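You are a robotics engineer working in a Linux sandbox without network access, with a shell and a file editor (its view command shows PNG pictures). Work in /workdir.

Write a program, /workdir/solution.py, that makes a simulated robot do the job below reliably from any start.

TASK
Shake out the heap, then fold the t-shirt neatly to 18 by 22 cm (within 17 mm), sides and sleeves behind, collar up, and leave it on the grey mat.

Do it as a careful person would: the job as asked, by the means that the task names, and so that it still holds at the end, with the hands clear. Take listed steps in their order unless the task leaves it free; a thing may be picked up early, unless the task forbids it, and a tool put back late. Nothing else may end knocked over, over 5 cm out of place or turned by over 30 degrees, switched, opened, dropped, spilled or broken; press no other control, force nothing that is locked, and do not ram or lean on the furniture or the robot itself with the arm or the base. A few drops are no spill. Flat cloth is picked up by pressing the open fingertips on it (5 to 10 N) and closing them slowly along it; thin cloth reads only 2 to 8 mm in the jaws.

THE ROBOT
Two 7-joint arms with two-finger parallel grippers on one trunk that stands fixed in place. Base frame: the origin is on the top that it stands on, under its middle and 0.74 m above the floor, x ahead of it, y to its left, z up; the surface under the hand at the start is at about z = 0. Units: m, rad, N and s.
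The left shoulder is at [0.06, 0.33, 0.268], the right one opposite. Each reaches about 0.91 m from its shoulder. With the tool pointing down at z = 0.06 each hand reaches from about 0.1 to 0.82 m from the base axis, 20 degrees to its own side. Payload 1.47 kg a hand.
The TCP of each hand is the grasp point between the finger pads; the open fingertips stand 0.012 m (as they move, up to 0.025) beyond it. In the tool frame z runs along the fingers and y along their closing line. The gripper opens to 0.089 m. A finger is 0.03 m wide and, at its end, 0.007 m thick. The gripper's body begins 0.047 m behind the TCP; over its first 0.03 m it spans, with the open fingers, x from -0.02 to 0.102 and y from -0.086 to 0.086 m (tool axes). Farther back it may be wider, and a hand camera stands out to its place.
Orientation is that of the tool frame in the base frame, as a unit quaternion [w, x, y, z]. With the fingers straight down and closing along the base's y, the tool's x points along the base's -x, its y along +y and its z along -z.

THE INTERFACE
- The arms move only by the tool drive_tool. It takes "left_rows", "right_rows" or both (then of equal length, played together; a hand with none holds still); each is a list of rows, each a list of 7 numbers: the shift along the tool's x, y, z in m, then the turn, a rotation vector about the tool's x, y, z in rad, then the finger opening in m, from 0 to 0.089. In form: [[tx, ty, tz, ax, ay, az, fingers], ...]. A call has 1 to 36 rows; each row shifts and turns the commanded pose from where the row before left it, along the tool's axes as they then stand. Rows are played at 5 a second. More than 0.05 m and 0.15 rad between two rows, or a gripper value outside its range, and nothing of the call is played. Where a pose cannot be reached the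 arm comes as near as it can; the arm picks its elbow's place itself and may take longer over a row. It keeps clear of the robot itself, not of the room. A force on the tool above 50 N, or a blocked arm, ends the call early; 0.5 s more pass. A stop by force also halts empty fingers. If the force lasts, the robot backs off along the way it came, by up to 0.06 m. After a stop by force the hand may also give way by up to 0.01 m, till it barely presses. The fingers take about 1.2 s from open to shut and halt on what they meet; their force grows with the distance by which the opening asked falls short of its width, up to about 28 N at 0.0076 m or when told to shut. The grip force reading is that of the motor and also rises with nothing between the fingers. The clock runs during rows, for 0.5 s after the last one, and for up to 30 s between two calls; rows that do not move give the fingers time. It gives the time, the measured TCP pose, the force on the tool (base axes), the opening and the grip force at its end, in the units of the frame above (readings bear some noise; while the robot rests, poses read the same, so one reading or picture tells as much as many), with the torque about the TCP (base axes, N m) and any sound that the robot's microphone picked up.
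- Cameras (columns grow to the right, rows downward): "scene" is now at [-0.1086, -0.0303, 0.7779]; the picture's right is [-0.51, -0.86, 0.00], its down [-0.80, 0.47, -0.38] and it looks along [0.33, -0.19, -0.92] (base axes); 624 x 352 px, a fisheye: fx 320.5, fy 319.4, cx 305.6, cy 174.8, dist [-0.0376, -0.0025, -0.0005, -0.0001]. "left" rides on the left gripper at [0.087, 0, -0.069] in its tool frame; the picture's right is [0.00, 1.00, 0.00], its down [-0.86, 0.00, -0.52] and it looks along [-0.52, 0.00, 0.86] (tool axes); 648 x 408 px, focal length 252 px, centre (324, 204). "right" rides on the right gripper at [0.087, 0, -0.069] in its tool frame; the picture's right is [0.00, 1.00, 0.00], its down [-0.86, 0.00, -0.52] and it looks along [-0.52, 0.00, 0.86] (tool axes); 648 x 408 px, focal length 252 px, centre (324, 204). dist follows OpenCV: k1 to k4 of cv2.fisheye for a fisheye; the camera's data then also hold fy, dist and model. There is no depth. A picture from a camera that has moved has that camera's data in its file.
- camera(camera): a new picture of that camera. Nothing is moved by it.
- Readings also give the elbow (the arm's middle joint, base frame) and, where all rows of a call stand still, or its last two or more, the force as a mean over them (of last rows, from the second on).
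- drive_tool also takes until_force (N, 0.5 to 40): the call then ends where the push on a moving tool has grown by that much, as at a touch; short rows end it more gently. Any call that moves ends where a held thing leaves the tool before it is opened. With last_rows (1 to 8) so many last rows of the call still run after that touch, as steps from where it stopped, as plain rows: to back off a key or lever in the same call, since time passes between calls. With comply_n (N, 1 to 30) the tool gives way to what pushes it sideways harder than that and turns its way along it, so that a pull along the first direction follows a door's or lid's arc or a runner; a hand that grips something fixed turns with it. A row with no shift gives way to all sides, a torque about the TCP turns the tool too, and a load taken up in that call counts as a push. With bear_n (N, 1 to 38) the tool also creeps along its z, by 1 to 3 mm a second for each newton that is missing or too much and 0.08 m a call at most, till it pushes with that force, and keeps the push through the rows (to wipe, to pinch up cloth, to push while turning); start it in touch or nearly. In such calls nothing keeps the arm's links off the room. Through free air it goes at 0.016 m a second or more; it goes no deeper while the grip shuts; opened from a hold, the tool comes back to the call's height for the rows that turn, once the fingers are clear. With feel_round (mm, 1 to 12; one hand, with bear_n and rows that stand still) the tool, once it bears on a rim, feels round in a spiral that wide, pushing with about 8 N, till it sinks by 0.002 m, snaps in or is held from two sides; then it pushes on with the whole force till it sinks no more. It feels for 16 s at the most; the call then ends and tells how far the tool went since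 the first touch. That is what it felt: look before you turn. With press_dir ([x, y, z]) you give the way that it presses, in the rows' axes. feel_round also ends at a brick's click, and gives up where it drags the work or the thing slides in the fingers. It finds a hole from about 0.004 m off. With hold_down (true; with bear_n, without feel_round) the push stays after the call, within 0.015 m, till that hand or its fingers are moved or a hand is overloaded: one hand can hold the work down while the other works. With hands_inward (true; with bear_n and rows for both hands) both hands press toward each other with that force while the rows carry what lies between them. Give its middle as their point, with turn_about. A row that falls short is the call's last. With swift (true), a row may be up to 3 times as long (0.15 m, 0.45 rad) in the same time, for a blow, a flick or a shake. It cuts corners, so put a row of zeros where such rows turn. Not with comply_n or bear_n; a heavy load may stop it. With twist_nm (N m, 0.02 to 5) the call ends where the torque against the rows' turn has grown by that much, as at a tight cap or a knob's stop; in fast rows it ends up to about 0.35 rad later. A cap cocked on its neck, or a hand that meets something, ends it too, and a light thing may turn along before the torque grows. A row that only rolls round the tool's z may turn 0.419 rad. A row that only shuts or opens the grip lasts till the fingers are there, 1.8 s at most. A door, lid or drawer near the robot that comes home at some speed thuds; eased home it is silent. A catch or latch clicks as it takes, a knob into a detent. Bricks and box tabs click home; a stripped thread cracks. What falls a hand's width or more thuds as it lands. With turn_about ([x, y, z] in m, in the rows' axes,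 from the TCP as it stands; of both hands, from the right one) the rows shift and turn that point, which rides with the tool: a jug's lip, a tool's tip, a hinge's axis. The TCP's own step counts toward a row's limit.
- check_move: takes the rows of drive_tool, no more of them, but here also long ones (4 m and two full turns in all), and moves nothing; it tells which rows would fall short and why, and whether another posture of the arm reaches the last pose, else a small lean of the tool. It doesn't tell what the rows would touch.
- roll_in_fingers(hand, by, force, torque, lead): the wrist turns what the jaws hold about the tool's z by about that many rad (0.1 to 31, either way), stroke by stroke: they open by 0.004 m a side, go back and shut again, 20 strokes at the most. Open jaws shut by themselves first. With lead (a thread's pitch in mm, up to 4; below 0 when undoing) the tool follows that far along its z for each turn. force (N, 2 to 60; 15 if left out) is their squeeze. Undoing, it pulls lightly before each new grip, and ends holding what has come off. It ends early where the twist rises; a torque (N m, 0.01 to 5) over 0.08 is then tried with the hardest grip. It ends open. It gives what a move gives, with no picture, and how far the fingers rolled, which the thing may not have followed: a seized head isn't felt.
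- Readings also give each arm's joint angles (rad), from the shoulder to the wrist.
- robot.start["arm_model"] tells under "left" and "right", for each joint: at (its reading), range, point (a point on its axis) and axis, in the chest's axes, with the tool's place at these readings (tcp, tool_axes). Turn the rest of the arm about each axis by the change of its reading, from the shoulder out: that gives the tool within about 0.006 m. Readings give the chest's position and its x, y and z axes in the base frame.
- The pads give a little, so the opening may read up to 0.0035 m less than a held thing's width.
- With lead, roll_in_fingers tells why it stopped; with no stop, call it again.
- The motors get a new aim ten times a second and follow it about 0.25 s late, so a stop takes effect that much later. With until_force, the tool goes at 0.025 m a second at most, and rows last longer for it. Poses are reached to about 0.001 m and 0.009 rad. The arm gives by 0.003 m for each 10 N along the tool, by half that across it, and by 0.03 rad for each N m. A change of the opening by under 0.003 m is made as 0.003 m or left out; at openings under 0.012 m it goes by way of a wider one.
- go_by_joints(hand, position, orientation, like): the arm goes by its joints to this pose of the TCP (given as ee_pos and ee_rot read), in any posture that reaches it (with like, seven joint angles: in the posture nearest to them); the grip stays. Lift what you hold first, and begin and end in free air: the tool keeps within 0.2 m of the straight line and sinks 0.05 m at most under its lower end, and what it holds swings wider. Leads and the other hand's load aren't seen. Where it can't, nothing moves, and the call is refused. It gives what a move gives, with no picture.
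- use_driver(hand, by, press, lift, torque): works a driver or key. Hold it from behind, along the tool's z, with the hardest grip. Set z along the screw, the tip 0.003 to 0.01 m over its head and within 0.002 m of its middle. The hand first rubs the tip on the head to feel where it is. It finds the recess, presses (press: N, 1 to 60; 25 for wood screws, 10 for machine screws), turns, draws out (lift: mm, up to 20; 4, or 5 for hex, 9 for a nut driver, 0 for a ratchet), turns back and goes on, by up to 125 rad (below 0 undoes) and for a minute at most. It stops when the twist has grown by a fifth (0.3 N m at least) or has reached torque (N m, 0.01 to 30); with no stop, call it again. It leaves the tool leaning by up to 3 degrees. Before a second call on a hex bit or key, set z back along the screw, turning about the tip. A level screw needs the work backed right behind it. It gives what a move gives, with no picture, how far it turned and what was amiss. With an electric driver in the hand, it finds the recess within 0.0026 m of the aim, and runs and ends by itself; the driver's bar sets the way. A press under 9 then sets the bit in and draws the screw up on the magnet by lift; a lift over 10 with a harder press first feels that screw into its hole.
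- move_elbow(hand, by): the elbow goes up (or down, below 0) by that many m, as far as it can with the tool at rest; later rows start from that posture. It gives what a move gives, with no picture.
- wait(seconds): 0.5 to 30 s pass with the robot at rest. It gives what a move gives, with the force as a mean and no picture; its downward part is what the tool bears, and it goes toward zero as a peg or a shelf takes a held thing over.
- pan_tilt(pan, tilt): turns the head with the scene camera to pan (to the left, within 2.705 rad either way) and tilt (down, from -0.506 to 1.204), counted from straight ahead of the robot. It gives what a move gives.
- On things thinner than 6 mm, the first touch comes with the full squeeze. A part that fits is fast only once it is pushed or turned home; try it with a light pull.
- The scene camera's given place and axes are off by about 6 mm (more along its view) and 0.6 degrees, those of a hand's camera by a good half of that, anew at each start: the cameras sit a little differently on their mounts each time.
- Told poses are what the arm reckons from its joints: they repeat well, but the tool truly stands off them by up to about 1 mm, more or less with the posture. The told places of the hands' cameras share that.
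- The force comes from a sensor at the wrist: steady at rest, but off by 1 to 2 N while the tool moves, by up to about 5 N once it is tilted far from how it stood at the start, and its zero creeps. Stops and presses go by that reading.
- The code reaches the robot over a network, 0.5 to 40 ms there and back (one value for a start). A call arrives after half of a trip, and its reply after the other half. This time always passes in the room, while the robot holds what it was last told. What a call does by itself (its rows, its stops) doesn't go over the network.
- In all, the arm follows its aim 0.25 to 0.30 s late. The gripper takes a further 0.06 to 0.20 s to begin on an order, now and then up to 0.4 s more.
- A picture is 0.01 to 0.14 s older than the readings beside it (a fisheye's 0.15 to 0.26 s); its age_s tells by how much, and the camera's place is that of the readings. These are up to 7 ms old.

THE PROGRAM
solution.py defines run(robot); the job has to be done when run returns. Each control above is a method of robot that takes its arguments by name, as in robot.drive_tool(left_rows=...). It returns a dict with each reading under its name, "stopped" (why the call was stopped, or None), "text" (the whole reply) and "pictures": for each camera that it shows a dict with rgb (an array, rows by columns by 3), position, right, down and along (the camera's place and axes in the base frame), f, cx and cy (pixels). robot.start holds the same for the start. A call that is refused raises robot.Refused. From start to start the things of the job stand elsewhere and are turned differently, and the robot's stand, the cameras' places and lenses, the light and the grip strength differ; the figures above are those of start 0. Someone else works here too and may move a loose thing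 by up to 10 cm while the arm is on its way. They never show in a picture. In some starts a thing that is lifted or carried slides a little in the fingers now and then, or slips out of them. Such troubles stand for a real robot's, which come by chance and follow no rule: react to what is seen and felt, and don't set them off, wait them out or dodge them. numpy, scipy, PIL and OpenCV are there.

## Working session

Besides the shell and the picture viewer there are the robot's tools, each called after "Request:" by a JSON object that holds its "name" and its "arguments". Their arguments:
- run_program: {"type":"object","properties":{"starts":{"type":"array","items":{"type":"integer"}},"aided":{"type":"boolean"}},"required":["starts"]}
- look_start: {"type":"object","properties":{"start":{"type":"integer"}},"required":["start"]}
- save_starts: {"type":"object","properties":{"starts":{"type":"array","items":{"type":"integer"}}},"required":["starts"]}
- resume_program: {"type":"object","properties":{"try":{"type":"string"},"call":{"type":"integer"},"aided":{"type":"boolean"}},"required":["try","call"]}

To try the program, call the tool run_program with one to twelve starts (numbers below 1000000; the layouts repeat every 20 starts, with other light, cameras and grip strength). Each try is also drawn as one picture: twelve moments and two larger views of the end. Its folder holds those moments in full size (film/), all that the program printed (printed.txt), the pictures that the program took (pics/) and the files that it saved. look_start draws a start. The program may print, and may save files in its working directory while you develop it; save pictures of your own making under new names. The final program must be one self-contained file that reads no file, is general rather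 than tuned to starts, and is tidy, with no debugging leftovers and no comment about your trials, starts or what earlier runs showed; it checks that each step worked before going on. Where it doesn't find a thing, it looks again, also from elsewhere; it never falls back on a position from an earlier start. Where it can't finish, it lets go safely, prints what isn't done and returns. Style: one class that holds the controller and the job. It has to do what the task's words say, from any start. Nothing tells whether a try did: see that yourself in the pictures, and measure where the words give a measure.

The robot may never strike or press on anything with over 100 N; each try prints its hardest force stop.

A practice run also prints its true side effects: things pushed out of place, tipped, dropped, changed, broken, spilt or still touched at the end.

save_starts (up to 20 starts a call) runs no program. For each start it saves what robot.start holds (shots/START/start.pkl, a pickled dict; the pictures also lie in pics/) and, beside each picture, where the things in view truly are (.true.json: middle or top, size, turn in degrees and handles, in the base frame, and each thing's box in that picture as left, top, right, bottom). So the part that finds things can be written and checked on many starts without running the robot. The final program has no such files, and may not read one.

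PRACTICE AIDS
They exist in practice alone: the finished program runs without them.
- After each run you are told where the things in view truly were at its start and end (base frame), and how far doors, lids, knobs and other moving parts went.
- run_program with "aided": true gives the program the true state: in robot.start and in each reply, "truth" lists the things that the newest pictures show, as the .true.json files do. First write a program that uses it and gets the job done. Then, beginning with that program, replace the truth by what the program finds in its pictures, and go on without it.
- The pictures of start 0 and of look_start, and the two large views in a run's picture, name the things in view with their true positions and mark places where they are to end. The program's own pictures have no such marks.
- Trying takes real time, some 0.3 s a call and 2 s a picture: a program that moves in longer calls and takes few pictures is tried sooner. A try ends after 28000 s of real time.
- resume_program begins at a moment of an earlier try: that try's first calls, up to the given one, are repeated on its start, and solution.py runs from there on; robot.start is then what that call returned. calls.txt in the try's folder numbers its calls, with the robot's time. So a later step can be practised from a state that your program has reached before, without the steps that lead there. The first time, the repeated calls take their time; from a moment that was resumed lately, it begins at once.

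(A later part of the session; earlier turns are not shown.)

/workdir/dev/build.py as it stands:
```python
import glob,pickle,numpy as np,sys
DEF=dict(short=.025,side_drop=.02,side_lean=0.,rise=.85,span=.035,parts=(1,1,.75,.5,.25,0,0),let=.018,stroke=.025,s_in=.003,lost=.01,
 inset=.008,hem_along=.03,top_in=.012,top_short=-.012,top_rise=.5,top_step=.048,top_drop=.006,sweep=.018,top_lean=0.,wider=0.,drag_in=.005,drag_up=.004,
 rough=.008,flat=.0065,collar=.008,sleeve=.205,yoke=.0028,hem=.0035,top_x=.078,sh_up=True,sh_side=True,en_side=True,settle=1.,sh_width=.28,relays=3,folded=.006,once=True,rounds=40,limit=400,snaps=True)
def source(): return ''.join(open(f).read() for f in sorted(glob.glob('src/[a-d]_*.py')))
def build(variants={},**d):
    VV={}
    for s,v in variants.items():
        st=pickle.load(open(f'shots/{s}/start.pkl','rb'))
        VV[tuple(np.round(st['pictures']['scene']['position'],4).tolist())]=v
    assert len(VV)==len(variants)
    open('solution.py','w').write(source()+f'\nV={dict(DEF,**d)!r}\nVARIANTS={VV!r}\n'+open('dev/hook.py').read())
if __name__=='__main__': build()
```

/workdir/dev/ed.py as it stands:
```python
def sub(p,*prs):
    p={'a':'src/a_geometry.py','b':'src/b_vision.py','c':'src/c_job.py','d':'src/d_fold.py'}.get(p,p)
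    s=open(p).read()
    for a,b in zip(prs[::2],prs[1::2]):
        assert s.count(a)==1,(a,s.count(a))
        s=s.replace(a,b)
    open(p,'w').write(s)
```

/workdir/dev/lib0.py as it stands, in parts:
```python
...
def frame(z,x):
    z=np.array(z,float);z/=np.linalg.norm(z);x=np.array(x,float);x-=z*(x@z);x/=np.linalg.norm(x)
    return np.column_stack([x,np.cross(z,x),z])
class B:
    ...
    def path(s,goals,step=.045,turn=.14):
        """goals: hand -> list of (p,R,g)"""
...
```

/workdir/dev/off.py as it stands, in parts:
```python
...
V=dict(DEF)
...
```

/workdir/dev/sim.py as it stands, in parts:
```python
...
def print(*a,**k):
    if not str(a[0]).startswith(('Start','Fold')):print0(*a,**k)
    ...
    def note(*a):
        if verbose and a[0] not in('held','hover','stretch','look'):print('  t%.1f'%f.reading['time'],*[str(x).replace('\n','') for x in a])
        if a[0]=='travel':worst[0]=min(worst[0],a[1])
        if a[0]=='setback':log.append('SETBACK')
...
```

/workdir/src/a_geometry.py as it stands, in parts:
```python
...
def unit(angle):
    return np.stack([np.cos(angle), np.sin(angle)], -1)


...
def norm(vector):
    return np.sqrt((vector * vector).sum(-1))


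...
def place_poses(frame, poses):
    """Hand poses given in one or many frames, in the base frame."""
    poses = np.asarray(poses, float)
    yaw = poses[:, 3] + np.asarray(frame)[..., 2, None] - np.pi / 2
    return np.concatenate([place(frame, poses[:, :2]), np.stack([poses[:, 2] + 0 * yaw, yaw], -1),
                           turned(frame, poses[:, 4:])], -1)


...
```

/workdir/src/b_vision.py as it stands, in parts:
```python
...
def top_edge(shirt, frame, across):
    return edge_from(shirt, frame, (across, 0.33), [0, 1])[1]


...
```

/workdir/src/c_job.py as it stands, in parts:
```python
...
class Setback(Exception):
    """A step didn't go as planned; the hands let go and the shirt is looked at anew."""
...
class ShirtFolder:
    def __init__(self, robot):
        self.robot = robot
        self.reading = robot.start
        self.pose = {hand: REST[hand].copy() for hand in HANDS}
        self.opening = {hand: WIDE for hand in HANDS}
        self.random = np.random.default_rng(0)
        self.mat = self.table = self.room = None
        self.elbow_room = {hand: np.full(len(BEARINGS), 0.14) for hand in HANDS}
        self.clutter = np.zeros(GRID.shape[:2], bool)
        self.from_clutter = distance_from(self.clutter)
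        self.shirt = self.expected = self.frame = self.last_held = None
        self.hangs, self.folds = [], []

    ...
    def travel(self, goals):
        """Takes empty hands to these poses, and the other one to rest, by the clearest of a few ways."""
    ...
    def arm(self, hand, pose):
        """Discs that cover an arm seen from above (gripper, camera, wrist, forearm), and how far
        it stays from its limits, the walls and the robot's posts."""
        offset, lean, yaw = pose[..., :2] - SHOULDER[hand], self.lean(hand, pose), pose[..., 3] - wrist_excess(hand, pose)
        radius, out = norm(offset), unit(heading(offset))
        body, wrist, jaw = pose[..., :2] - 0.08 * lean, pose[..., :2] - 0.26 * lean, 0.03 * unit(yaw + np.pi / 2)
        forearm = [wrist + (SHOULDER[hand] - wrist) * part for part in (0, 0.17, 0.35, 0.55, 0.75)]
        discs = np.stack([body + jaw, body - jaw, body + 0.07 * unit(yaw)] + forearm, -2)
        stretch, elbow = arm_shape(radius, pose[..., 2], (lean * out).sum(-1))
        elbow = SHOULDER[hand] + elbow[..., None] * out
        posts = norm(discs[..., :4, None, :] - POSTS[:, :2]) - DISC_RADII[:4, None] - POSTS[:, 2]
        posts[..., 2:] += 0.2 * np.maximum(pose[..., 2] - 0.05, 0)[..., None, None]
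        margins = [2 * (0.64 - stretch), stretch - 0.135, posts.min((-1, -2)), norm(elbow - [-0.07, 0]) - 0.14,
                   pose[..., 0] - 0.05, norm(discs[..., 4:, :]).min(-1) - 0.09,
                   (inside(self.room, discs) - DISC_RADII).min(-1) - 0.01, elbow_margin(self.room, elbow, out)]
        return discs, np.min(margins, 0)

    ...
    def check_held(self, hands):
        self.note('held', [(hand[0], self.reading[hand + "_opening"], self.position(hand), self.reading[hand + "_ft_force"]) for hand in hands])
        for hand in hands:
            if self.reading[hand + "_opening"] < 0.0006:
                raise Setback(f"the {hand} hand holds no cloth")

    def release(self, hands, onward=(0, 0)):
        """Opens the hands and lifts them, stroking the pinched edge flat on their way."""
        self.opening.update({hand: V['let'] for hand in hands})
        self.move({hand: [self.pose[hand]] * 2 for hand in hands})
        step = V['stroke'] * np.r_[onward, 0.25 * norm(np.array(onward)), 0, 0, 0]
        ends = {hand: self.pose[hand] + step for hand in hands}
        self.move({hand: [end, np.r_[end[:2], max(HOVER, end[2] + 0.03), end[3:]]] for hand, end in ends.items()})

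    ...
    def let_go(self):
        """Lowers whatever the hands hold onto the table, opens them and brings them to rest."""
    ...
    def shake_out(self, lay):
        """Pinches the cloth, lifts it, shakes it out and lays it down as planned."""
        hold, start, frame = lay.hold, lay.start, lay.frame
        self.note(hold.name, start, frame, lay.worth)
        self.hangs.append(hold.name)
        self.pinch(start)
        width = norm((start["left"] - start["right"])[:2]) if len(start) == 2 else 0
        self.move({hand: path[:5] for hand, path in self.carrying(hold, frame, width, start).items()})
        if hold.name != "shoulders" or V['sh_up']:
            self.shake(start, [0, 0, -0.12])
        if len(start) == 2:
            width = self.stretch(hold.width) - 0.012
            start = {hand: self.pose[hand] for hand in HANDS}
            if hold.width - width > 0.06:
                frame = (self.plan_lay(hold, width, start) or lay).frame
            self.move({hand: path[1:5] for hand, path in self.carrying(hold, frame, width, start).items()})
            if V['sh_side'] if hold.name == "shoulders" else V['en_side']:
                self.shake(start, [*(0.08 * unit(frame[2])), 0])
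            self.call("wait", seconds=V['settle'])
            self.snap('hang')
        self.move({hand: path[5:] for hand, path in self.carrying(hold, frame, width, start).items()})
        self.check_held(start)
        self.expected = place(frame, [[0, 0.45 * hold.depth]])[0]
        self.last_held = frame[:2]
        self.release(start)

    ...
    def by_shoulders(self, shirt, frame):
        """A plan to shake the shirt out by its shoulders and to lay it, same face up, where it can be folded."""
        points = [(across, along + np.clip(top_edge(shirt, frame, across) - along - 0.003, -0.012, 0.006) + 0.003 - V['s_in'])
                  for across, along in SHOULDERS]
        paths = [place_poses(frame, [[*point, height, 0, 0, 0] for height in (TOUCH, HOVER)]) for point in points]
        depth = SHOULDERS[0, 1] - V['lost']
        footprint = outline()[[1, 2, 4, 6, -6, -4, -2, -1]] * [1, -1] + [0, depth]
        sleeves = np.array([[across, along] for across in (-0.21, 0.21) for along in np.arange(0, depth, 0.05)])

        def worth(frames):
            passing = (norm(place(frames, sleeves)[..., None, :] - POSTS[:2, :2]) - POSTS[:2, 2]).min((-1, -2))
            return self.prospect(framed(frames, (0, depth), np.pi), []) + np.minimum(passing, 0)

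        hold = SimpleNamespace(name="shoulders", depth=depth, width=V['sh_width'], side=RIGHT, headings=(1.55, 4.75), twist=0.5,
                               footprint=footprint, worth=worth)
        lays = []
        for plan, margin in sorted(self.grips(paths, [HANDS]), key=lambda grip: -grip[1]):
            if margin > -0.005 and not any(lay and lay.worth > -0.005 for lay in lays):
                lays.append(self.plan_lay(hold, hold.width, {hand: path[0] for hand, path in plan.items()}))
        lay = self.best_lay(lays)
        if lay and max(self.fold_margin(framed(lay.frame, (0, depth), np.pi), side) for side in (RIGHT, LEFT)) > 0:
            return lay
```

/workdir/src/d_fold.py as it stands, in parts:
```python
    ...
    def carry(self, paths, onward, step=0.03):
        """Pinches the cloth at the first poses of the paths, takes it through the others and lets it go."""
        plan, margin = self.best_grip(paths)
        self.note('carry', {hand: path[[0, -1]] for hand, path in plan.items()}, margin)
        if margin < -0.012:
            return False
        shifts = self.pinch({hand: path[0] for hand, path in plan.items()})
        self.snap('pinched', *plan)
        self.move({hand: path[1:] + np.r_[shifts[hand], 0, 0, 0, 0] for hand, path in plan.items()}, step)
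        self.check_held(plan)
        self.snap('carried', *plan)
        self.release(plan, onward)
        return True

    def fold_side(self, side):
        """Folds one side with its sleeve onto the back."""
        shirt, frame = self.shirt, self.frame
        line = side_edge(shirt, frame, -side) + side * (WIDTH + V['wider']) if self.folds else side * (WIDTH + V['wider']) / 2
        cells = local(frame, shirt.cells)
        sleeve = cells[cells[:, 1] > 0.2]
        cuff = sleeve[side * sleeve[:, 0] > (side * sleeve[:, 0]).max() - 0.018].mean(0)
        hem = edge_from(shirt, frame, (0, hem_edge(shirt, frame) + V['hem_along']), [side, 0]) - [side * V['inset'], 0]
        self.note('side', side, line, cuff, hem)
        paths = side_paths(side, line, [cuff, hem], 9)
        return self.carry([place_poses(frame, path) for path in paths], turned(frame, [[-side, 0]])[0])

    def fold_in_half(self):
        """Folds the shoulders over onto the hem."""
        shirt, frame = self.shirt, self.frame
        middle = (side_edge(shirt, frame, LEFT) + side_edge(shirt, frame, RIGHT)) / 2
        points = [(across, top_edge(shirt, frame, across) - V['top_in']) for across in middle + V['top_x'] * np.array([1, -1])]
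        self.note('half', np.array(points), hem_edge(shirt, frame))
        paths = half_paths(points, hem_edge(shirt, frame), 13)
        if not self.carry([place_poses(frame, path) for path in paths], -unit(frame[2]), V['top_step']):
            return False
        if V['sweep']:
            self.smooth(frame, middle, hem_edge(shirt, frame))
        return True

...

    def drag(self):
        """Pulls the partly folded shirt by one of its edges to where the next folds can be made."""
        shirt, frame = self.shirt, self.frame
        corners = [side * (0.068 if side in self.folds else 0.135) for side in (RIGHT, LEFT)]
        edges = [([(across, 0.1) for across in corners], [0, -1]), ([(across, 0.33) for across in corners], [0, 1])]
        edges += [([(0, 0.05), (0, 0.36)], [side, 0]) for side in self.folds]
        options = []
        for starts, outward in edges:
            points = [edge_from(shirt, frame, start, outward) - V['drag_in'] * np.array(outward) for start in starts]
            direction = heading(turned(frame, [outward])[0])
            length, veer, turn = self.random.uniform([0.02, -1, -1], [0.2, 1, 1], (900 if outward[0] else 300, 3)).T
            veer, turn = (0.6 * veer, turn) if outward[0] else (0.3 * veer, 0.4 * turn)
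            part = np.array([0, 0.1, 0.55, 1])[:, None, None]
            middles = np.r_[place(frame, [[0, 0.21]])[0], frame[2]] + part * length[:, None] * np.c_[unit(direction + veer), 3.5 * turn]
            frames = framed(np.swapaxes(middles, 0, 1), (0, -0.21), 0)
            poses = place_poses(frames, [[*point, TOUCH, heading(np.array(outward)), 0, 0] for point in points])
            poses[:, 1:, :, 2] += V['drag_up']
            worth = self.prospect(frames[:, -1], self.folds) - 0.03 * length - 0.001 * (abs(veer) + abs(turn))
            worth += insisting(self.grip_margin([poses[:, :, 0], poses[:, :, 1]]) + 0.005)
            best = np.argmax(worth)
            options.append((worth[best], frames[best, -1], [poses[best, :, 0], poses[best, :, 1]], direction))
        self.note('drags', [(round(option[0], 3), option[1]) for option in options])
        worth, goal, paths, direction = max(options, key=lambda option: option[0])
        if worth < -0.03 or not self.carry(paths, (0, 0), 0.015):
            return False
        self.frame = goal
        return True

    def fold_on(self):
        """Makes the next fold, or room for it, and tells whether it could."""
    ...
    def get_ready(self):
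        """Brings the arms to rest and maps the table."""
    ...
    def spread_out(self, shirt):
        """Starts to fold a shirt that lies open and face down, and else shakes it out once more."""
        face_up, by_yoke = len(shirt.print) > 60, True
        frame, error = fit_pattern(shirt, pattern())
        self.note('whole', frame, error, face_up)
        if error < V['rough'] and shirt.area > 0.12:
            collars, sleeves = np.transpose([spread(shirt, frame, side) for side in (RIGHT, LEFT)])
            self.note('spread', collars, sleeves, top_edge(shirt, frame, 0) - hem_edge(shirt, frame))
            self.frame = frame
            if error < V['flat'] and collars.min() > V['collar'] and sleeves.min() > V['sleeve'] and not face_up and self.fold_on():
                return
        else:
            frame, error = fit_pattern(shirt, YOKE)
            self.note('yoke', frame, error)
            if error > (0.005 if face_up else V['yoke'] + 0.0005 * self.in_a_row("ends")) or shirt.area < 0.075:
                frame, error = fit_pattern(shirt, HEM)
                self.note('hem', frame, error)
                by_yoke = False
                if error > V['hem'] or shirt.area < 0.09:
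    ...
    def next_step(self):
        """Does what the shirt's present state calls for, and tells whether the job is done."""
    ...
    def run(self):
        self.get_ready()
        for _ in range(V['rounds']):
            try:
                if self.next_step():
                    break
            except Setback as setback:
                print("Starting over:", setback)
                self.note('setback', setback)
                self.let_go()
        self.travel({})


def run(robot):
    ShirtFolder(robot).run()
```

View /workdir/pics/s.png

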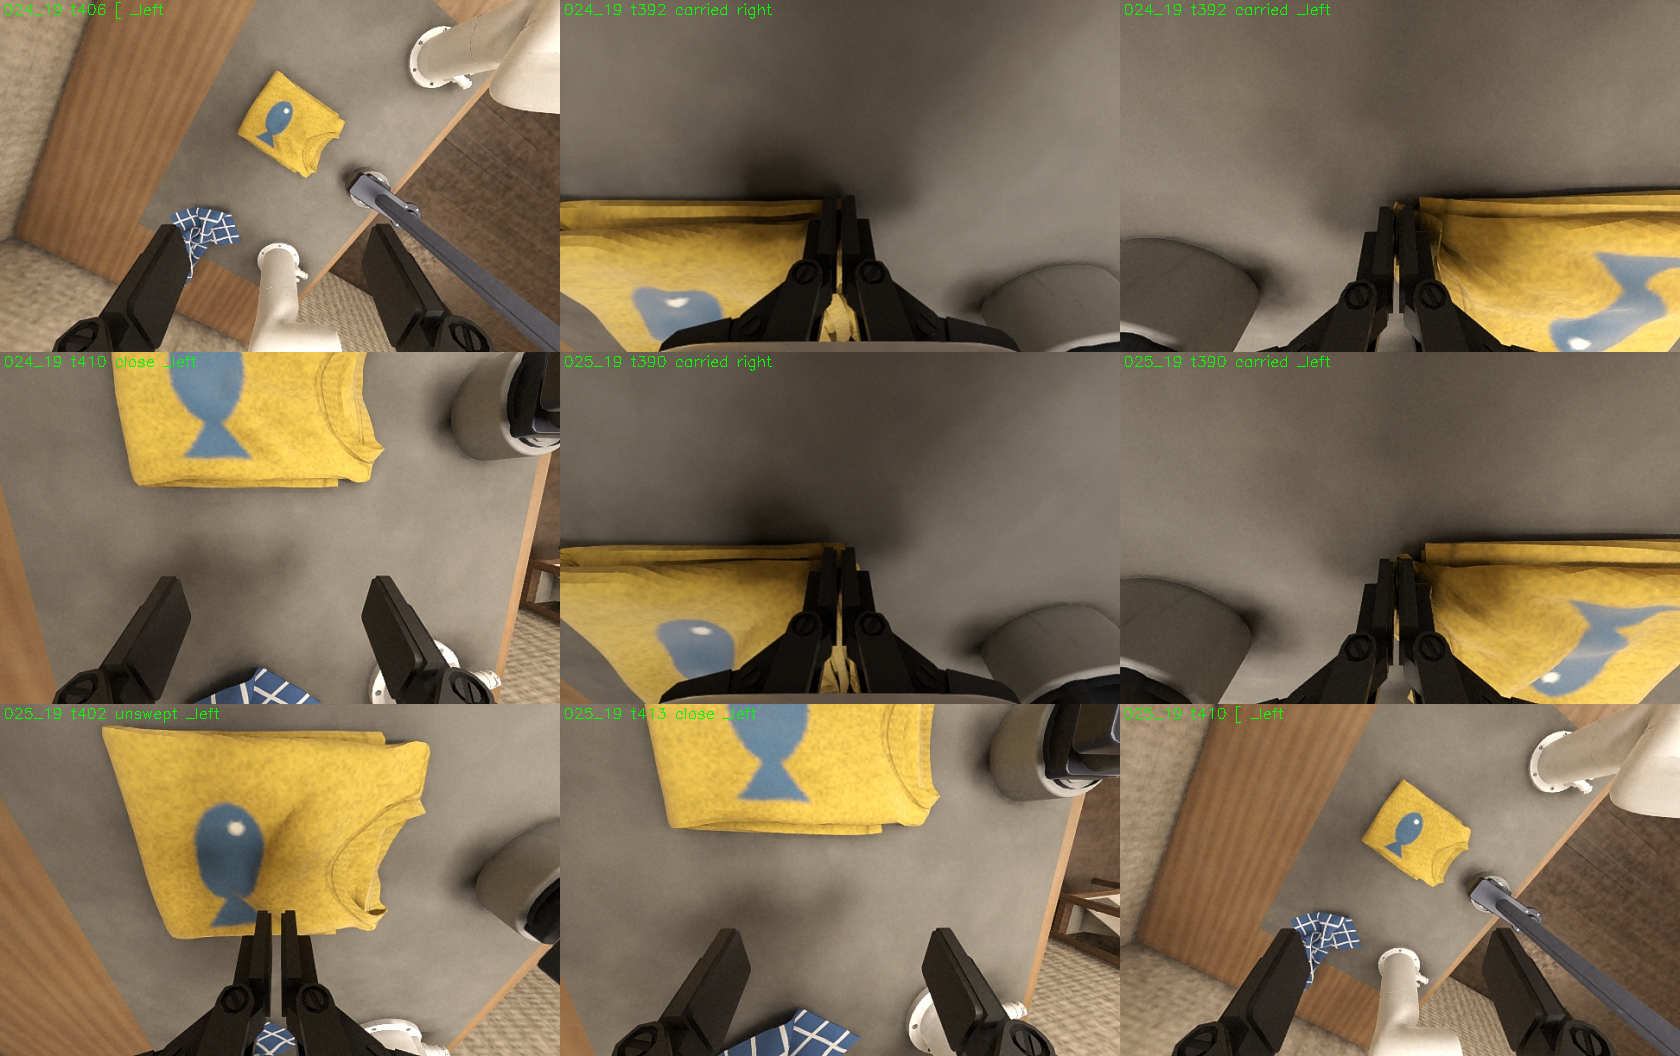

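```bash
cd /workdir && cat dev/ed.py && tail -12 runs/025_start19/trace.txt | cut -c1-330 && cat dev/sim.py dev/mock.py | head -120
```

```text
def sub(p,*prs):
    p={'a':'src/a_geometry.py','b':'src/b_vision.py','c':'src/c_job.py','d':'src/d_fold.py'}.get(p,p)
    s=open(p).read()
    for a,b in zip(prs[::2],prs[1::2]):
        assert s.count(a)==1,(a,s.count(a))
        s=s.replace(a,b)
    open(p,'w').write(s)
t391.8 drive_tool n2 l [0.165 0.057 0.043] el [0.036 0.321 0.565] q [ 0.78 -0.2   0.46  2.87  0.21  0.46  2.6 ] f [-0.2  0.2  0.3] | r [ 0.183 -0.101  0.042] el [ 0.006 -0.341  0.561] q [ 0.68 -0.32  0.5   2.98  0.34  0.47  2.4 ] f [0.1 0.  0.4] :: left joints allow a turn about the tool's z of: [5.934, -0.524] right joints allo
t393.1 drive_tool n3 l [0.139 0.057 0.12 ] el [-0.019  0.402  0.546] q [ 0.93 -0.52  0.39  2.83  0.26  0.81  2.55] f [-0.4  0.  -0.2] | r [ 0.156 -0.101  0.121] el [-0.064 -0.425  0.522] q [ 0.79 -0.71  0.42  2.93  0.35  0.9   2.46] f [ 0.5  0.  -0.1] :: left joints allow a turn about the tool's z of: [6.283, -1.222] right joint
t394.1 go_by_joints n0 r [ 0.157 -0.102  0.12 ] el [-0.025 -0.442  0.53 ] q [ 0.99 -0.67  0.2   2.94  0.17  0.87  2.6 ] f [ 0.1  0.2 -0.1] :: 
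t395.1 go_by_joints n0 l [0.139 0.057 0.12 ] el [0.021 0.413 0.551] q [ 1.19 -0.49  0.1   2.83  0.07  0.79  2.7 ] f [0.1 0.  0.1] :: 
t397.9 drive_tool n11 l [0.185 0.021 0.12 ] el [0.061 0.366 0.564] q [ 1.35 -0.29 -0.17  2.68 -0.07  0.76  1.39] f [-0.1  0.3 -0.2] | r [ 0.323 -0.151  0.203] el [ 0.005 -0.416  0.548] q [ 0.87 -0.52 -0.26  2.58 -0.14  1.07  1.55] f [ 0.3 -0.1  0.2] :: left joints allow a turn about the tool's z of: [5.236, -1.745] right joints 
t401.1 drive_tool n13 l [ 0.246 -0.011  0.12 ] el [0.081 0.316 0.565] q [ 1.45 -0.11 -0.38  2.49 -0.06  0.75 -0.44] f [-0.4 -0.3  0.1] | r [ 0.469 -0.35   0.301] el [ 0.046 -0.412  0.554] q [ 0.92 -0.37 -0.82  2.07 -0.28  1.33  0.19] f [0.4 0.  0.1] :: left joints allow a turn about the tool's z of: [2.618, -3.491] right joints 
t402.7 go_by_joints n0 r [ 0.47 -0.35  0.3 ] el [ 0.043 -0.343  0.565] q [ 0.16 -0.24 -0.19  2.08 -0.04  1.3  -0.01] f [0.3 0.  0.2] :: 
t406.4 drive_tool n15 l [ 0.157 -0.012  0.119] el [0.079 0.345 0.565] q [ 1.64 -0.22 -0.34  2.61 -0.12  0.74 -0.17] f [-0.2  0.2 -0.1] :: left joints allow a turn about the tool's z of: [3.491, -3.316]
t408.8 drive_tool n9 l [0.265 0.022 0.48 ] el [0.064 0.426 0.55 ] q [ 1.45 -0.49 -0.3   1.82 -0.18  1.55  0.16] f [-0.1  0.1  0. ] :: left joints allow a turn about the tool's z of: [4.014, -3.142]
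t410.1 go_by_joints n0 l [0.264 0.021 0.48 ] el [0.014 0.4   0.554] q [ 0.99 -0.46  0.    1.83 -0.    1.53  0.  ] f [-0.1  0.2  0.3] :: 
t412.7 drive_tool n9 l [0.235 0.129 0.13 ] el [0.015 0.472 0.526] q [ 1.09 -0.67 -0.52  2.91  0.04  0.83 -0.94] f [0.1 0.7 0.3] :: left joints allow a turn about the tool's z of: [2.967, -4.887]
t413.7 go_by_joints n0 l [0.237 0.129 0.131] el [-0.011  0.436  0.537] q [ 0.87 -0.61 -0.28  2.9   0.24  0.84 -1.09] f [0.6 0.5 0.7] :: 
exec(open('dev/mock.py').read().split("def poly_view")[0])
def draw(P,m=None,val=1):
    m=np.zeros(GRID.shape[:2],np.uint8) if m is None else m
    return cv2.fillPoly(m,[np.int32((P-GRID_CORNER)/CELL+.5)[:,::-1]],val)
FISH=np.array([[-.05,.25],[.05,.25],[.05,.3],[-.05,.3]])
print0=print
def print(*a,**k):
    if not str(a[0]).startswith(('Start','Fold')):print0(*a,**k)
def trial(layout,seed,verbose=False):
    f=setup(layout);R=f.robot=Robot();f.reading=R.start;f.snap=lambda *a:None;rng=np.random.default_rng(seed);f.random=np.random.default_rng(seed)
    S=SimpleNamespace(kind='strip',frame=None,up=False,hidden=False,folds=[]);log=[];worst=[1]
    def note(*a):
        if verbose and a[0] not in('held','hover','stretch','look'):print('  t%.1f'%f.reading['time'],*[str(x).replace('\n','') for x in a])
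        if a[0]=='travel':worst[0]=min(worst[0],a[1])
        if a[0]=='setback':log.append('SETBACK')
    f.note=note;f.note_clutter=lambda *a:None
    heap=place(f.mat.frame,[[.5 if MATS[layout][2]<0 else -.5,.12]])[0]
    if MATS[layout][2]>0: heap=place(f.mat.frame,[[.12,.5]])[0] if 0 else np.array(MATS[layout][:2])+.5*unit(np.pi/4)+.0*unit(3*np.pi/4)
    S.poly=heap+np.array([[.12,0],[.03,.07],[-.08,.08],[-.1,-.05],[.02,-.08]]);f.expected=heap
    def view(*a):
        if S.kind=='strip':m=draw(S.poly)
        elif S.kind=='pack':m=draw(place(S.frame,PACKAGE))
        else:
            P=outline(S.folds)
            if S.kind=='tri':P=P[2:]*[S.k,1]
            if S.kind=='tri':P=np.vstack([P[2:],[[.19,.26]]*np.array([S.k,1])])
            m=draw(place(S.frame,P))
        red=np.zeros(m.shape,np.float32)
        if S.kind=='pack':red-=2*draw(place(S.frame,FISH-[0,.11]))
        elif S.kind!='strip' and S.up and not S.hidden:red-=2*draw(place(S.frame,FISH))
        return SimpleNamespace(yellow=np.float32(m),red=red,light=red*0,seen=red<1)
    f.view=view
    so,ca=f.shake_out,f.carry
    def jit(fr,s=1):return fr+rng.normal(0,1,3)*[.008,.008,.03]*np.array(s)
    def shake_out(lay):
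        so(lay);n=lay.hold.name;L=lay.frame
        if n=='tip':
            if S.kind=='strip':S.tipside=rng.choice([1,-1]);S.tipsl=rng.choice([1,-1])
            else:
                e=local(S.frame,next(iter(lay.start.values()))[:2]);S.tipside=np.sign(e[0])*(-1 if S.up else 1);S.tipsl=1 if e[1]>.2 else -1
            S.kind='strip';S.poly=place(jit(L,2),[[0,0],[.08,.3],[0,.47],[-.08,.35]])
        elif n=='ends':
            if S.kind=='strip':
                tl=1 if norm(lay.start['left'][:2]-S.poly[0])<norm(lay.start['right'][:2]-S.poly[0]) else -1
                S.up=bool(tl*S.tipside>0);k=-tl*S.tipsl
            else:
                e=local(S.frame,np.array([lay.start[h][:2] for h in HANDS]));left=np.sign(e[0,1]-e[1,1]);s=np.sign(e[e[:,1].argmax(),0])
                k=lay.hold.side*left;S.up^=(k!=s)
            S.hidden=rng.random()<.2;S.kind='tri';S.k=k;S.frame=jit(framed(L,(-.135*k,-.125),-.68*k))
        else:S.kind='flat';S.hidden=False;S.frame=jit(framed(L,(0,lay.hold.depth),np.pi))
        S.folds=[];log.append('%s%d%s'%(n[:2],np.degrees(wrap(L[2]+np.pi*(n=='shoulders'))),'U' if S.up and n!='tip' else ''))
    f.shake_out=shake_out
    fs,fh,dr=f.fold_side,f.fold_in_half,f.drag
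    def fold_side(s):
        ok=fs(s);log.append('side%d'%s+'!'*(not ok))
        if ok:S.folds.append(s);S.frame=jit(S.frame,.5)
        return ok
    def half():
        ok=fh();log.append('half'+'!'*(not ok))
        if ok:S.kind='pack'
        return ok
    def drag():
        a=f.frame;ok=dr();d=local(a,framed(f.frame,(0,.21),0)[:2])-[0,.21];log.append('drag(%d,%d,%d)'%(*(100*d),np.degrees(f.frame[2]-a[2]))+'!'*(not ok))
        if ok:S.frame=jit(f.frame,.7)
        return ok
    f.fold_side,f.fold_in_half,f.drag=fold_side,half,drag
    f.get_ready=lambda:None;t=time.time();V['rounds']=11;f.run()
    print(layout,seed,'%ds/%ds'%(R.t,time.time()-t),'travel %.3f'%worst[0],' '.join(log),flush=True)
if __name__=='__main__':
    for l in sys.argv[1].split(','):
        for s in sys.argv[2].split(','):trial(int(l),int(s),len(sys.argv)>3)
# kinematic mock with a scripted flat shirt: finds exceptions and over-long rows
exec(open('dev/off.py').read())
class Robot:
    class Refused(Exception):pass
    def __init__(s):
        s.p={h:REST[h][:3].copy() for h in HANDS};s.r={h:Rotation.from_euler('x',np.pi) for h in HANDS};s.o={h:.089 for h in HANDS};s.t=0;s.start=s.reply()
    def reply(s):
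        d=dict(stopped=None,time=s.t)
        for h in HANDS:
            d[h+'_ee_pos']=s.p[h].tolist();d[h+'_ee_rot']=np.roll(s.r[h].as_quat(),1).tolist();d[h+'_opening']=max(s.o[h],.003)
            d[h+'_ft_force']=[0,0,0];d[h+'_joint angles']=[0]*7;d[h+'_elbow']=[*SHOULDER[h],.5]
        return d
    def drive_tool(s,left_rows=None,right_rows=None,swift=False,**k):
        if left_rows and right_rows: assert len(left_rows)==len(right_rows)
        for h,rows in zip(HANDS,(left_rows,right_rows)):
            if not rows:continue
            assert 1<=len(rows)<=36,len(rows);n=len(rows)
            for r in rows:
                r=np.array(r);assert norm(r[:3])<=.05*(3 if swift else 1) and norm(r[3:6])<=.15*(3 if swift else 1),r
                s.p[h]=s.p[h]+s.r[h].apply(r[:3]);s.r[h]=s.r[h]*Rotation.from_rotvec(r[3:6]);s.o[h]=r[6]
        s.t+=n*.2+.5;return s.reply()
    def go_by_joints(s,hand,position,orientation,like):
        s.p[hand]=np.array(position);s.r[hand]=Rotation.from_quat(np.roll(orientation,-1));return s.reply()
    def pan_tilt(s,**k):return s.reply()
def poly_view(P):
    m=cv2.fillPoly(np.zeros(GRID.shape[:2],np.uint8),[np.int32((P-GRID_CORNER)/CELL+.5)[:,::-1]],1)
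    z=np.zeros(m.shape,np.float32);return SimpleNamespace(yellow=np.float32(m),red=z,light=z,seen=z==0)
def make(layout):
    f=setup(layout);f.robot=Robot();f.reading=f.robot.start;f.snap=lambda *a:None
    f.note=lambda *a:print('  t%.1f'%f.reading['time'],*[str(x).replace('\n','') for x in a])
    f.view=lambda *a:poly_view(f.poly);f.note_clutter=lambda *a:None
    return f
if __name__=='__main__':
    f=make(1);fr=np.array([.16,0.,0.1]);P=OUTLINE.copy();f.poly=place(fr,P);f.expected=np.array([.4,0])
    fs=f.fold_side
    def fold_side(frame,side,line):
        fs(frame,side,line);P[:,0]=side*np.minimum(side*P[:,0],line);f.poly=place(fr,P)
    f.fold_side=fold_side
    t=time.time();print(f.next_step(),time.time()-t)
    f.poly=place(fr+[.05,-.1,.4],OUTLINE);s=f.look()
    for up in(0,1):
        t=time.time();print(f.hang_by_shoulders(fr+[.05,-.1,.4],up),time.time()-t)
    t=time.time();f.hang_by_ends(s);print(time.time()-t)
    t=time.time();f.hang_by_tip(s);print(time.time()-t)
    f.let_go()
```

```bash
cd /workdir && cp -r src dev/src_v2 && python3 - <<'E'
import sys;sys.path.insert(0,'dev')
from ed import sub
s=open('src/d_fold.py').read()
a=s.index("        if not self.carry([place_poses(frame, path) for path in paths], -unit(frame[2]), V['top_step']):")
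b=s.index("    def drag(self):")
s=s[:a]+"        return self.carry([place_poses(frame, path) for path in paths], -unit(frame[2]), V['top_step'])\n\n"+s[b:]
open('src/d_fold.py','w').write(s)
sub('d',"""        self.release(plan, onward)
        return True
""","""        try:
            self.release(plan, onward)
        except Setback:
            self.let_go()
        return True
""",
"top_edge(shirt, frame, across) - V['top_in'])","top_edge(shirt, frame, across) - V['top_in'] - self.bite())",
"[side * V['inset'], 0]","[side * (V['inset'] + self.bite()), 0]",
"(side * sleeve[:, 0]).max() - 0.018]","(side * sleeve[:, 0]).max() - 0.018 - 2 * self.bite()]",
"- V['drag_in'] * np.array(outward) for start in starts]","- (V['drag_in'] + self.bite()) * np.array(outward) for start in starts]",
"""            if error < V['flat'] and collars.min() > V['collar'] and sleeves.min() > V['sleeve'] and not face_up and self.fold_on():
""","""            reach = V['sleeve'] - V['ease'] * max(self.hangs.count("shoulders") - 2, 0)
            if error < V['flat'] and collars.min() > V['collar'] and sleeves.min() > reach and not face_up and self.fold_on():
""",
"""        self.get_ready()
        for _ in range(V['rounds']):
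            try:
                if self.next_step():
                    break
            except Setback as setback:
                print("Starting over:", setback)
                self.note('setback', setback)
                self.let_go()
        self.travel({})
""","""        for _ in range(V['rounds']):
            try:
                if self.table is None:
                    self.get_ready()
                if self.next_step():
                    self.travel({})
                    return
            except Setback as setback:
                print("Starting over:", setback)
                self.note('setback', setback)
                self.let_go()
        self.let_go()
        print("Not done: the shirt isn't folded as asked.")
""")
sub('c',"self.hangs, self.folds = [], []","self.hangs, self.folds, self.misses = [], [], 0",
"""                raise Setback(f"the {hand} hand holds no cloth")
""","""                self.misses += 1
                raise Setback(f"the {hand} hand holds no cloth")

    def bite(self):
        \"\"\"How much farther from the cloth's edge to pinch, as long as pinches keep failing.\"\"\"
        return 0.003 * (self.misses % 4)
""",
"""        self.opening.update({hand: V['let'] for hand in hands})
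""","""        self.opening.update({hand: V['let'] for hand in hands})
""",
"""        self.check_held(start)
        self.expected""","""        self.check_held(start)
        self.misses = 0
        self.expected""",
"+ 0.003 - V['s_in'])","+ 0.003 - V['s_in'] - self.bite())",
"norm(discs[..., 4:, :]).min(-1) - 0.09,","norm(discs[..., 4:, :]).min(-1) - 0.09, norm(wrist) - 0.135,")
sub('d',"""        self.check_held(plan)
""","""        self.check_held(plan)
        self.misses = 0
""")
sub('dev/build.py',"top_short=-.012,top_rise=.5,top_step=.048,top_drop=.006,sweep=.018,top_lean=0.,wider=0.","top_short=-.036,top_rise=.55,top_step=.048,top_drop=.01,top_lean=0.,wider=.006,ease=.008","sleeve=.205","sleeve=.228")
E
cat dev/off.py | head -40; timeout 500 python3 dev/sim.py 4,3,18,1 0
```

```text
import sys,glob,json,time,pickle,os;sys.path.insert(0,'dev')
from geo import load
from build import DEF
V=dict(DEF)
exec(''.join(open(f).read() for f in sorted(glob.glob('src/[a-d]_*.py'))))
np.set_printoptions(precision=3,suppress=True,linewidth=170)
MATS={1:(.195,.02,-90),3:(.145,-.13,-90),11:(.195,.12,-90),4:(-.011,-.088,45),14:(.06,-.088,45),0:(.06,-.018,45),2:(.131,-.018,45),9:(.131,.053,45),5:(.202,.053,45)}
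class Fake: start={}
def setup(s):
    f=ShirtFolder(Fake);f.note=lambda *a:print('   ',*a);x,y,a=MATS[s];fr=np.array([x,y,np.radians(a)+np.pi/2])
    B=lambda lo,hi:SimpleNamespace(frame=fr,low=np.array(lo),high=np.array(hi))
    f.mat=B([-.43,-.27],[.43,.27]);f.table=B([-.66,-.29],[.66,.56]);f.room=B([-.66,-.79],[1.16,.56])
    f.set_room(f.mat,f.table,f.room)
    if a<0: f.clutter=(abs(GRID[...,0]-(x+.1))<.11)&(GRID[...,1]>y+.28)&(GRID[...,1]<y+.55);f.from_clutter=distance_from(f.clutter)
    return fTraceback (most recent call last):
  File "/workdir/dev/sim.py", line 71, in <module>
    for s in sys.argv[2].split(','):trial(int(l),int(s),len(sys.argv)>3)
                                    ~~~~~^^^^^^^^^^^^^^^^^^^^^^^^^^^^^^^
  File "/workdir/dev/sim.py", line 67, in trial
    f.get_ready=lambda:None;t=time.time();V['rounds']=11;f.run()
                                                         ~~~~~^^
  File "<string>", line 1151, in run
  File "<string>", line 1143, in next_step
  File "<string>", line 1126, in spread_out
  File "/workdir/dev/sim.py", line 36, in shake_out
    so(lay);n=lay.hold.name;L=lay.frame
    ~~^^^^^
  File "<string>", line 857, in shake_out
  File "<string>", line 453, in call
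AttributeError: 'Robot' object has no attribute 'wait'
```

```bash
cd /workdir && sed -i 's/    def pan_tilt(s,\*\*k):return s.reply()/    def pan_tilt(s,**k):return s.reply()\n    def wait(s,**k):return s.reply()/' dev/mock.py && (timeout 550 python3 dev/sim.py 4,3 0,1 & timeout 550 python3 dev/sim.py 18,1,5 0 2>&1 | tail -3; timeout 300 python3 dev/sim.py 1,5,14 0; wait)
```

```text
    f=setup(layout);R=f.robot=Robot();f.reading=R.start;f.snap=lambda *a:None;rng=np.random.default_rng(seed);f.random=np.random.default_rng(seed)
  File "<string>", line 10, in setup
KeyError: 18
1 0 248s/15s travel 0.018 ti30 en1U ti-18 en2U sh10U en3 sh11 side1 side-1 half
Not done: the shirt isn't folded as asked.
4 0 298s/52s travel 0.015 ti57 en-10U ti-142 en-10 ti-125 en-10 en-10 en-11 ti57 en-10 en-10
Not done: the shirt isn't folded as asked.
5 0 271s/46s travel 0.012 ti-143 en-18 sh-17 side1 drag(12,-3,23) side-1 drag(0,0,0)! en-34U sh-13U ti56 en-16 sh-13
Not done: the shirt isn't folded as asked.
14 0 246s/28s travel 0.004 ti-144 en-13 sh-20 side1 drag(0,0,0)! en-13 sh-19 side1 drag(14,-3,25) side-1 drag(-6,4,14) half
Not done: the shirt isn't folded as asked.
4 1 295s/54s travel 0.004 ti59 en-10 en-10 en-10 ti57 en-10 en-10 ti-139 en-10 en-11 en-13
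3 0 144s/5s travel -0.000 ti-120 en2 sh-12 side-1 side1 half
3 1 147s/5s travel 0.010 ti62 en4 sh-12 side-1 side1 half
```

```bash
cd /workdir && (timeout 550 python3 dev/sim.py 4 1 v > /tmp/a.txt & timeout 300 python3 dev/sim.py 14 0 v > /tmp/b.txt; wait); grep -v travel /tmp/a.txt | cut -c1-260 | head -40; grep -v travel /tmp/b.txt | cut -c1-330 | head -40
```

```text
  t1.7 whole [ 0.197 -0.057  1.033] 0.012441568076610565 False
  t1.7 yoke [ 0.197 -0.058  1.033] 0.007117268163710833
  t1.7 hem [0.243 0.238 5.641] 0.0110174510627985
  t1.7 plan tip [ 0.234 -0.138  1.037] 0.03709317568915672 0.04 0.03709317568915672
  t1.7 tip {'left': array([0.45 , 0.269, 0.028, 0.07 , 0.   , 0.   ])} [ 0.234 -0.138  1.037] 0.03709317568915672
  t25.5 whole [0.104 0.289 5.784] 0.01154566090553999 False
  t25.5 yoke [0.104 0.289 5.783] 0.004355947021394968
  t25.5 hem [0.491 0.09  2.954] 0.00975115317851305
  t25.5 plan ends [ 0.216  0.202 -0.183] 0.02525152352672243 0.0286332044966294 0.02866156217773361
  t25.5 ends {'left': array([0.512, 0.245, 0.028, 0.96 , 0.   , 0.   ]), 'right': array([ 0.259, -0.116,  0.028,  0.96 ,  0.   ,  0.   ])} [ 0.216  0.202 -0.183] 0.02525152352672243
  t53.0 whole [0.075 0.089 0.52 ] 0.007299305871129036 False
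  t53.0 yoke [0.075 0.089 0.517] 0.0007151717436499894
  t53.0 plan shoulders [0.543 0.088 2.801] -0.07516599263721169 0.006863085317035611 -0.06522491823232238
  t53.0 plan shoulders [0.537 0.076 2.745] -0.07415044270601319 0.007501015786166812 -0.06440074744186323
  t53.0 plan shoulders [0.531 0.263 3.555] -0.06962798584940463 0.02537910435384072 -0.06524171715555685
  t53.0 plan shoulders [0.551 0.237 3.566] -0.10681939851264334 0.005229691896417754 -0.09638830608156866
  t53.0 plan ends [ 0.204  0.202 -0.182] 0.025654582114636264 0.01845549768930419 0.03211793280784501
  t53.0 ends {'left': array([0.239, 0.449, 0.028, 1.408, 0.   , 0.   ]), 'right': array([ 0.159, -0.036,  0.028,  1.408,  0.   ,  0.   ])} [ 0.204  0.202 -0.182] 0.025654582114636264
  t79.7 whole [0.063 0.094 0.518] 0.007280224934220314 False
  t79.7 yoke [0.062 0.095 0.514] 0.0007574832998216152
  t79.7 plan shoulders [0.534 0.082 2.769] -0.06970805410302863 0.0048743359130205 -0.05854203444203729
  t79.7 plan shoulders [0.534 0.08  2.754] -0.06990308947000695 0.005697701575620537 -0.059612399942693114
  t79.7 plan shoulders [0.532 0.257 3.536] -0.06833992946725126 0.03118985200694504 -0.06569688506933477
  t79.7 plan shoulders [0.558 0.145 3.011] -0.08987130165137543 0.006448924375549975 -0.07980597896404042
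  t79.7 plan ends [ 0.2    0.199 -0.19 ] 0.024312189917266316 0.01356377892726851 0.032243056239085764
  t79.7 ends {'left': array([0.227, 0.455, 0.028, 1.405, 0.   , 0.   ]), 'right': array([ 0.145, -0.032,  0.028,  1.405,  0.   ,  0.   ])} [ 0.2    0.199 -0.19 ] 0.024312189917266316
  t105.3 whole [0.055 0.087 0.514] 0.007303652353584766 False
  t105.3 yoke [0.054 0.089 0.51 ] 0.0007530020666308701
  t105.3 plan shoulders [0.535 0.081 2.759] -0.07061841842645031 0.006542182230007965 -0.0605810730954527
  t105.3 plan shoulders [0.536 0.081 2.76 ] -0.07040552375345224 0.007212715503528838 -0.0605693384045109
  t105.3 plan shoulders [0.532 0.26  3.536] -0.06853168551289852 0.029906881220657953 -0.06550374987909591
  t105.3 plan shoulders [0.554 0.137 2.965] -0.0903121649120724 0.005491307897507763 -0.07995955728132473
  t105.3 plan tip [ 0.223 -0.137  1.009] 0.037193719853529664 0.04 0.037193719853529664
  t105.3 tip {'left': array([ 0.448,  0.039,  0.028, -0.815,  0.   ,  0.   ])} [ 0.223 -0.137  1.009] 0.037193719853529664
  t129.8 whole [0.077 0.277 5.787] 0.011542471125721931 False
  t129.8 yoke [0.077 0.278 5.787] 0.004347087349742651
  t129.8 hem [0.466 0.081 2.959] 0.00969079602509737
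  t129.8 plan ends [ 0.204  0.203 -0.179] 0.02586401017346266 0.01927024073612748 0.032082937952624416
  t129.8 ends {'left': array([0.486, 0.237, 0.028, 0.966, 0.   , 0.   ]), 'right': array([ 0.235, -0.126,  0.028,  0.966,  0.   ,  0.   ])} [ 0.204  0.203 -0.179] 0.02586401017346266
  t156.2 whole [0.109 0.358 5.458] 0.007313440088182688 False
  t1.7 whole [ 0.269 -0.057  1.033] 0.012441568076610565 False
  t1.7 yoke [ 0.269 -0.058  1.033] 0.007117268163710833
  t1.7 hem [0.315 0.238 5.641] 0.0110174510627985
  t1.7 plan tip [ 0.575  0.171 -2.526] 0.03947083182628264 0.04 0.03947083182628264
  t1.7 tip {'left': array([0.522, 0.269, 0.028, 0.069, 0.   , 0.   ])} [ 0.575  0.171 -2.526] 0.03947083182628264
  t23.9 whole [ 0.575 -0.26   2.297] 0.011517340317368507 False
  t23.9 yoke [ 0.575 -0.26   2.297] 0.004268778953701258
  t23.9 hem [0.273 0.055 5.773] 0.009692071005702019
  t23.9 plan ends [ 0.233  0.169 -0.242] 0.03428324970983644 0.04 0.03428324970983644
  t23.9 ends {'left': array([0.562, 0.175, 0.028, 0.627, 0.   , 0.   ]), 'right': array([ 0.206, -0.083,  0.028,  0.627,  0.   ,  0.   ])} [ 0.233  0.169 -0.242] 0.03428324970983644
  t54.3 whole [0.15  0.343 5.385] 0.007302579469978809 False
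  t54.3 yoke [0.149 0.342 5.389] 0.0006894883117638528
  t54.3 plan shoulders [0.546 0.085 2.792] -0.02256885506724164 0.009150784958342623 -0.013314090554744426
  t54.3 plan shoulders [0.545 0.083 2.778] -0.022484046670094994 0.01144625741876501 -0.013917923895724495
  t54.3 plan shoulders [ 0.47  -0.064  2.178] -0.06321137465072152 0.005042144431473581 -0.0527240179801636
  t54.3 plan shoulders [ 0.467 -0.067  2.177] -0.06269130950504338 0.005042712751260119 -0.05220412333042142
  t54.3 shoulders {'left': array([ 0.501,  0.126,  0.028, -2.465,  0.   , -0.   ]), 'right': array([ 0.283, -0.049,  0.028,  0.677,  0.   , -0.   ])} [0.545 0.083 2.778] -0.022484046670094994
  t81.3 whole [0.187 0.21  5.9  ] 0.0009199567721225321 False
  t81.3 spread [0.022 0.022] [0.245 0.246] 0.42600000000000005
  t81.3 margins {1: 0.017, -1: -0.087, 0: -0.077}
  t81.3 side 1 0.093 [0.234 0.318] [0.151 0.028]
  t81.3 carry {'right': array([[ 0.394, -0.126,  0.028, -0.383,  0.   , -0.   ],       [ 0.49 ,  0.113,  0.048, -0.383,  0.   , -0.   ]]), 'left': array([[ 0.156,  0.06 ,  0.028, -0.383,  0.   , -0.   ],       [ 0.19 ,  0.144,  0.048, -0.383,  0.   , -0.   ]])} 0.011636725024589248
  t98.8 refit [0.186 0.201 5.894] 0.0009376921807415783 [np.float64(0.091)]
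  t98.8 margins {1: 0.015, -1: -0.091, 0: -0.069}
  t98.8 drags [(np.float64(-0.349), array([0.17 , 0.214, 5.876])), (np.float64(-0.221), array([0.268, 0.194, 5.807])), (np.float64(-0.034), array([0.102, 0.006, 6.303]))]
  t98.8 whole [0.187 0.201 5.9  ] 0.005392071790993214 False
  t98.8 yoke [0.18  0.168 6.212] 0.003099664580076933
  t98.8 hem [0.297 0.057 1.178] 0.00415235897526145
  t98.8 plan ends [ 0.233  0.172 -0.24 ] 0.03415752368794106 0.04 0.03415752368794106
  t98.8 ends {'left': array([0.573, 0.296, 0.028, 0.401, 0.   , 0.   ]), 'right': array([0.163, 0.123, 0.028, 0.401, 0.   , 0.   ])} [ 0.233  0.172 -0.24 ] 0.03415752368794106
  t129.8 whole [0.077 0.068 0.431] 0.007310761138796806 False
  t129.8 yoke [0.077 0.068 0.432] 0.000775810913182795
  t129.8 plan shoulders [0.544 0.088 2.807] -0.02240246800095809 0.0052720366566633425 -0.01198407899795709
  t129.8 plan shoulders [0.546 0.083 2.777] -0.02240642332778359 0.012450370595937454 -0.014141534506564827
  t129.8 plan shoulders [0.558 0.127 2.954] -0.0355567408313338 0.005801411128043943 -0.02529716416974698
  t129.8 plan shoulders [0.556 0.13  2.956] -0.0352858882571854 0.005657032229054587 -0.024982997925901772
  t129.8 shoulders {'left': array([ 0.373,  0.358,  0.028, -1.139,  0.   ,  0.   ]), 'right': array([0.491, 0.104, 0.028, 2.002, 0.   , 0.   ])} [0.544 0.088 2.807] -0.02240246800095809
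  t157.6 whole [0.19  0.223 5.946] 0.0010035587474703789 False
  t157.6 spread [0.022 0.022] [0.245 0.246] 0.42400000000000004
  t157.6 margins {1: 0.011, -1: -0.084, 0: -0.082}
```

```bash
cd /workdir && python3 - <<'E'
import glob,re,numpy as np
R=[]
for f in glob.glob('runs/0[12]*/trace.txt'):
    for l in open(f):
        for m in re.finditer(r'\b([lr]) \[([^\]]*)\] el',l):
            p=np.array(m[2].split(),float);R.append((np.hypot(*p[:2]),m[1],p,f[5:-10],l.split()[0],l.split('::')[1][:0],re.sub(r'(left|right) joints allow.*?\]','',l.split('::')[1])[:200].strip()))
R.sort(key=lambda r:r[0])
for r in R[:14]:print(*r)
print()
for r in R:
    if 'itself' in r[-1] or 'short' in r[-1]:print(*r)
E
cat dev/e5.py | head -40
```

```text
0.14469968901141428 l [0.133 0.057 0.12 ] 024_start19 t395.8  
0.14469968901141428 l [0.133 0.057 0.12 ] 024_start19 t397.8  
0.15023315213360866 l [0.139 0.057 0.12 ] 025_start19 t393.1  
0.15023315213360866 l [0.139 0.057 0.12 ] 025_start19 t395.1  
0.15745793088949187 l [ 0.157 -0.012  0.119] 025_start19 t406.4  
0.1664331697709324 l [0.156 0.058 0.033] 024_start19 t392.9  
0.16796725871431015 l [0.158 0.057 0.034] 024_start19 t394.7  
0.16890825912311097 l [0.159 0.057 0.12 ] 022_start19 t398.4  
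0.16984993376507393 l [0.16  0.057 0.118] 022_start19 t395.5  
0.17206975329789953 l [0.162 0.058 0.04 ] 025_start19 t390.8  
0.17456803831171389 l [0.165 0.057 0.043] 025_start19 t391.8  
0.17962182495454165 l [0.17  0.058 0.12 ] 019_start19 t400.2  
0.18056854654119583 l [0.171 0.058 0.12 ] 020_start19 t399.1  
0.18083417818543043 r [ 0.15  -0.101  0.119] 024_start19 t395.8  

0.23120986138138658 l [0.207 0.103 0.065] 018_start19 t416.6  left hand out of reach, approached as far as the arm can: row 23 (row 23: the arm would meet the robot's body; short by 0.01 m and 0.0 rad)
0.24773574631045878 r [ 0.242 -0.053  0.05 ] 018_start19 t416.6  left hand out of reach, approached as far as the arm can: row 23 (row 23: the arm would meet the robot's body; short by 0.01 m and 0.0 rad)
0.5076662289339325 l [0.325 0.39  0.039] 017_start5 t38.5  right hand out of reach, approached as far as the arm can: row 1 (row 1: the arm is stretched; short by 0.013 m and 0.0 rad)
0.5092042812074541 l [0.325 0.392 0.038] 017_start5 t66.7  right hand out of reach, approached as far as the arm can: row 1 (row 1: the arm is stretched; short by 0.013 m and 0.0 rad)
0.5753129583105182 r [0.532 0.219 0.036] 017_start5 t66.7  right hand out of reach, approached as far as the arm can: row 1 (row 1: the arm is stretched; short by 0.013 m and 0.0 rad)
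0.5762377981354573 r [0.533 0.219 0.035] 017_start5 t38.5  right hand out of reach, approached as far as the arm can: row 1 (row 1: the arm is stretched; short by 0.013 m and 0.0 rad)
def run(robot):
    b=B(robot);f=open('log.txt','w')
    for h,s in(('left',1),('right',-1)): b.goj(h,[.47,s*.35,.3],down(0),[0,0,0,1.4,0,1.4,0])
    for c,beta,yl,yr,z in [((.2,0),90,90,-90,.1),((.45,0),90,90,-90,.1),((.45,0),90,0,0,.1),((.25,.05),135,135,-45,.1),((.42,.25),135,100,-45,.1),((.38,0),20,20,-160,.1)]:
        u=np.array([np.cos(np.radians(beta)),np.sin(np.radians(beta))]);c=np.array(c)
        G=lambda d:{'left':[([*(c+u*d/2),z],down(np.radians(yl)),.04)],'right':[([*(c-u*d/2),z],down(np.radians(yr)),.04)]}
        b.play(b.path({'left':[([.4,.35,.2],down(np.radians(yl/2)),.04)],'right':[([.4,-.35,.2],down(np.radians(yr/2)),.04)]}))
        b.play(b.path(G(.22)))
        for d in(.16,.14,.12,.10,.08):
            P=b.path(G(d));o=robot.check_move(**{h+'_rows':b.rows(h,p) for h,p in P.items()})
            o2=b.play(P,until_force=3)
            print(c,beta,yl,d,'got %.3f'%np.linalg.norm(b.pos('left')-b.pos('right')),o['text'].replace('\n','|')[:150],o2['stopped'],b.last['left_elbow'],file=f)
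            if d==.14:b.cam('scene')
            if o2['stopped']:break
        b.play(b.path(G(.22)))
    f.close()
```

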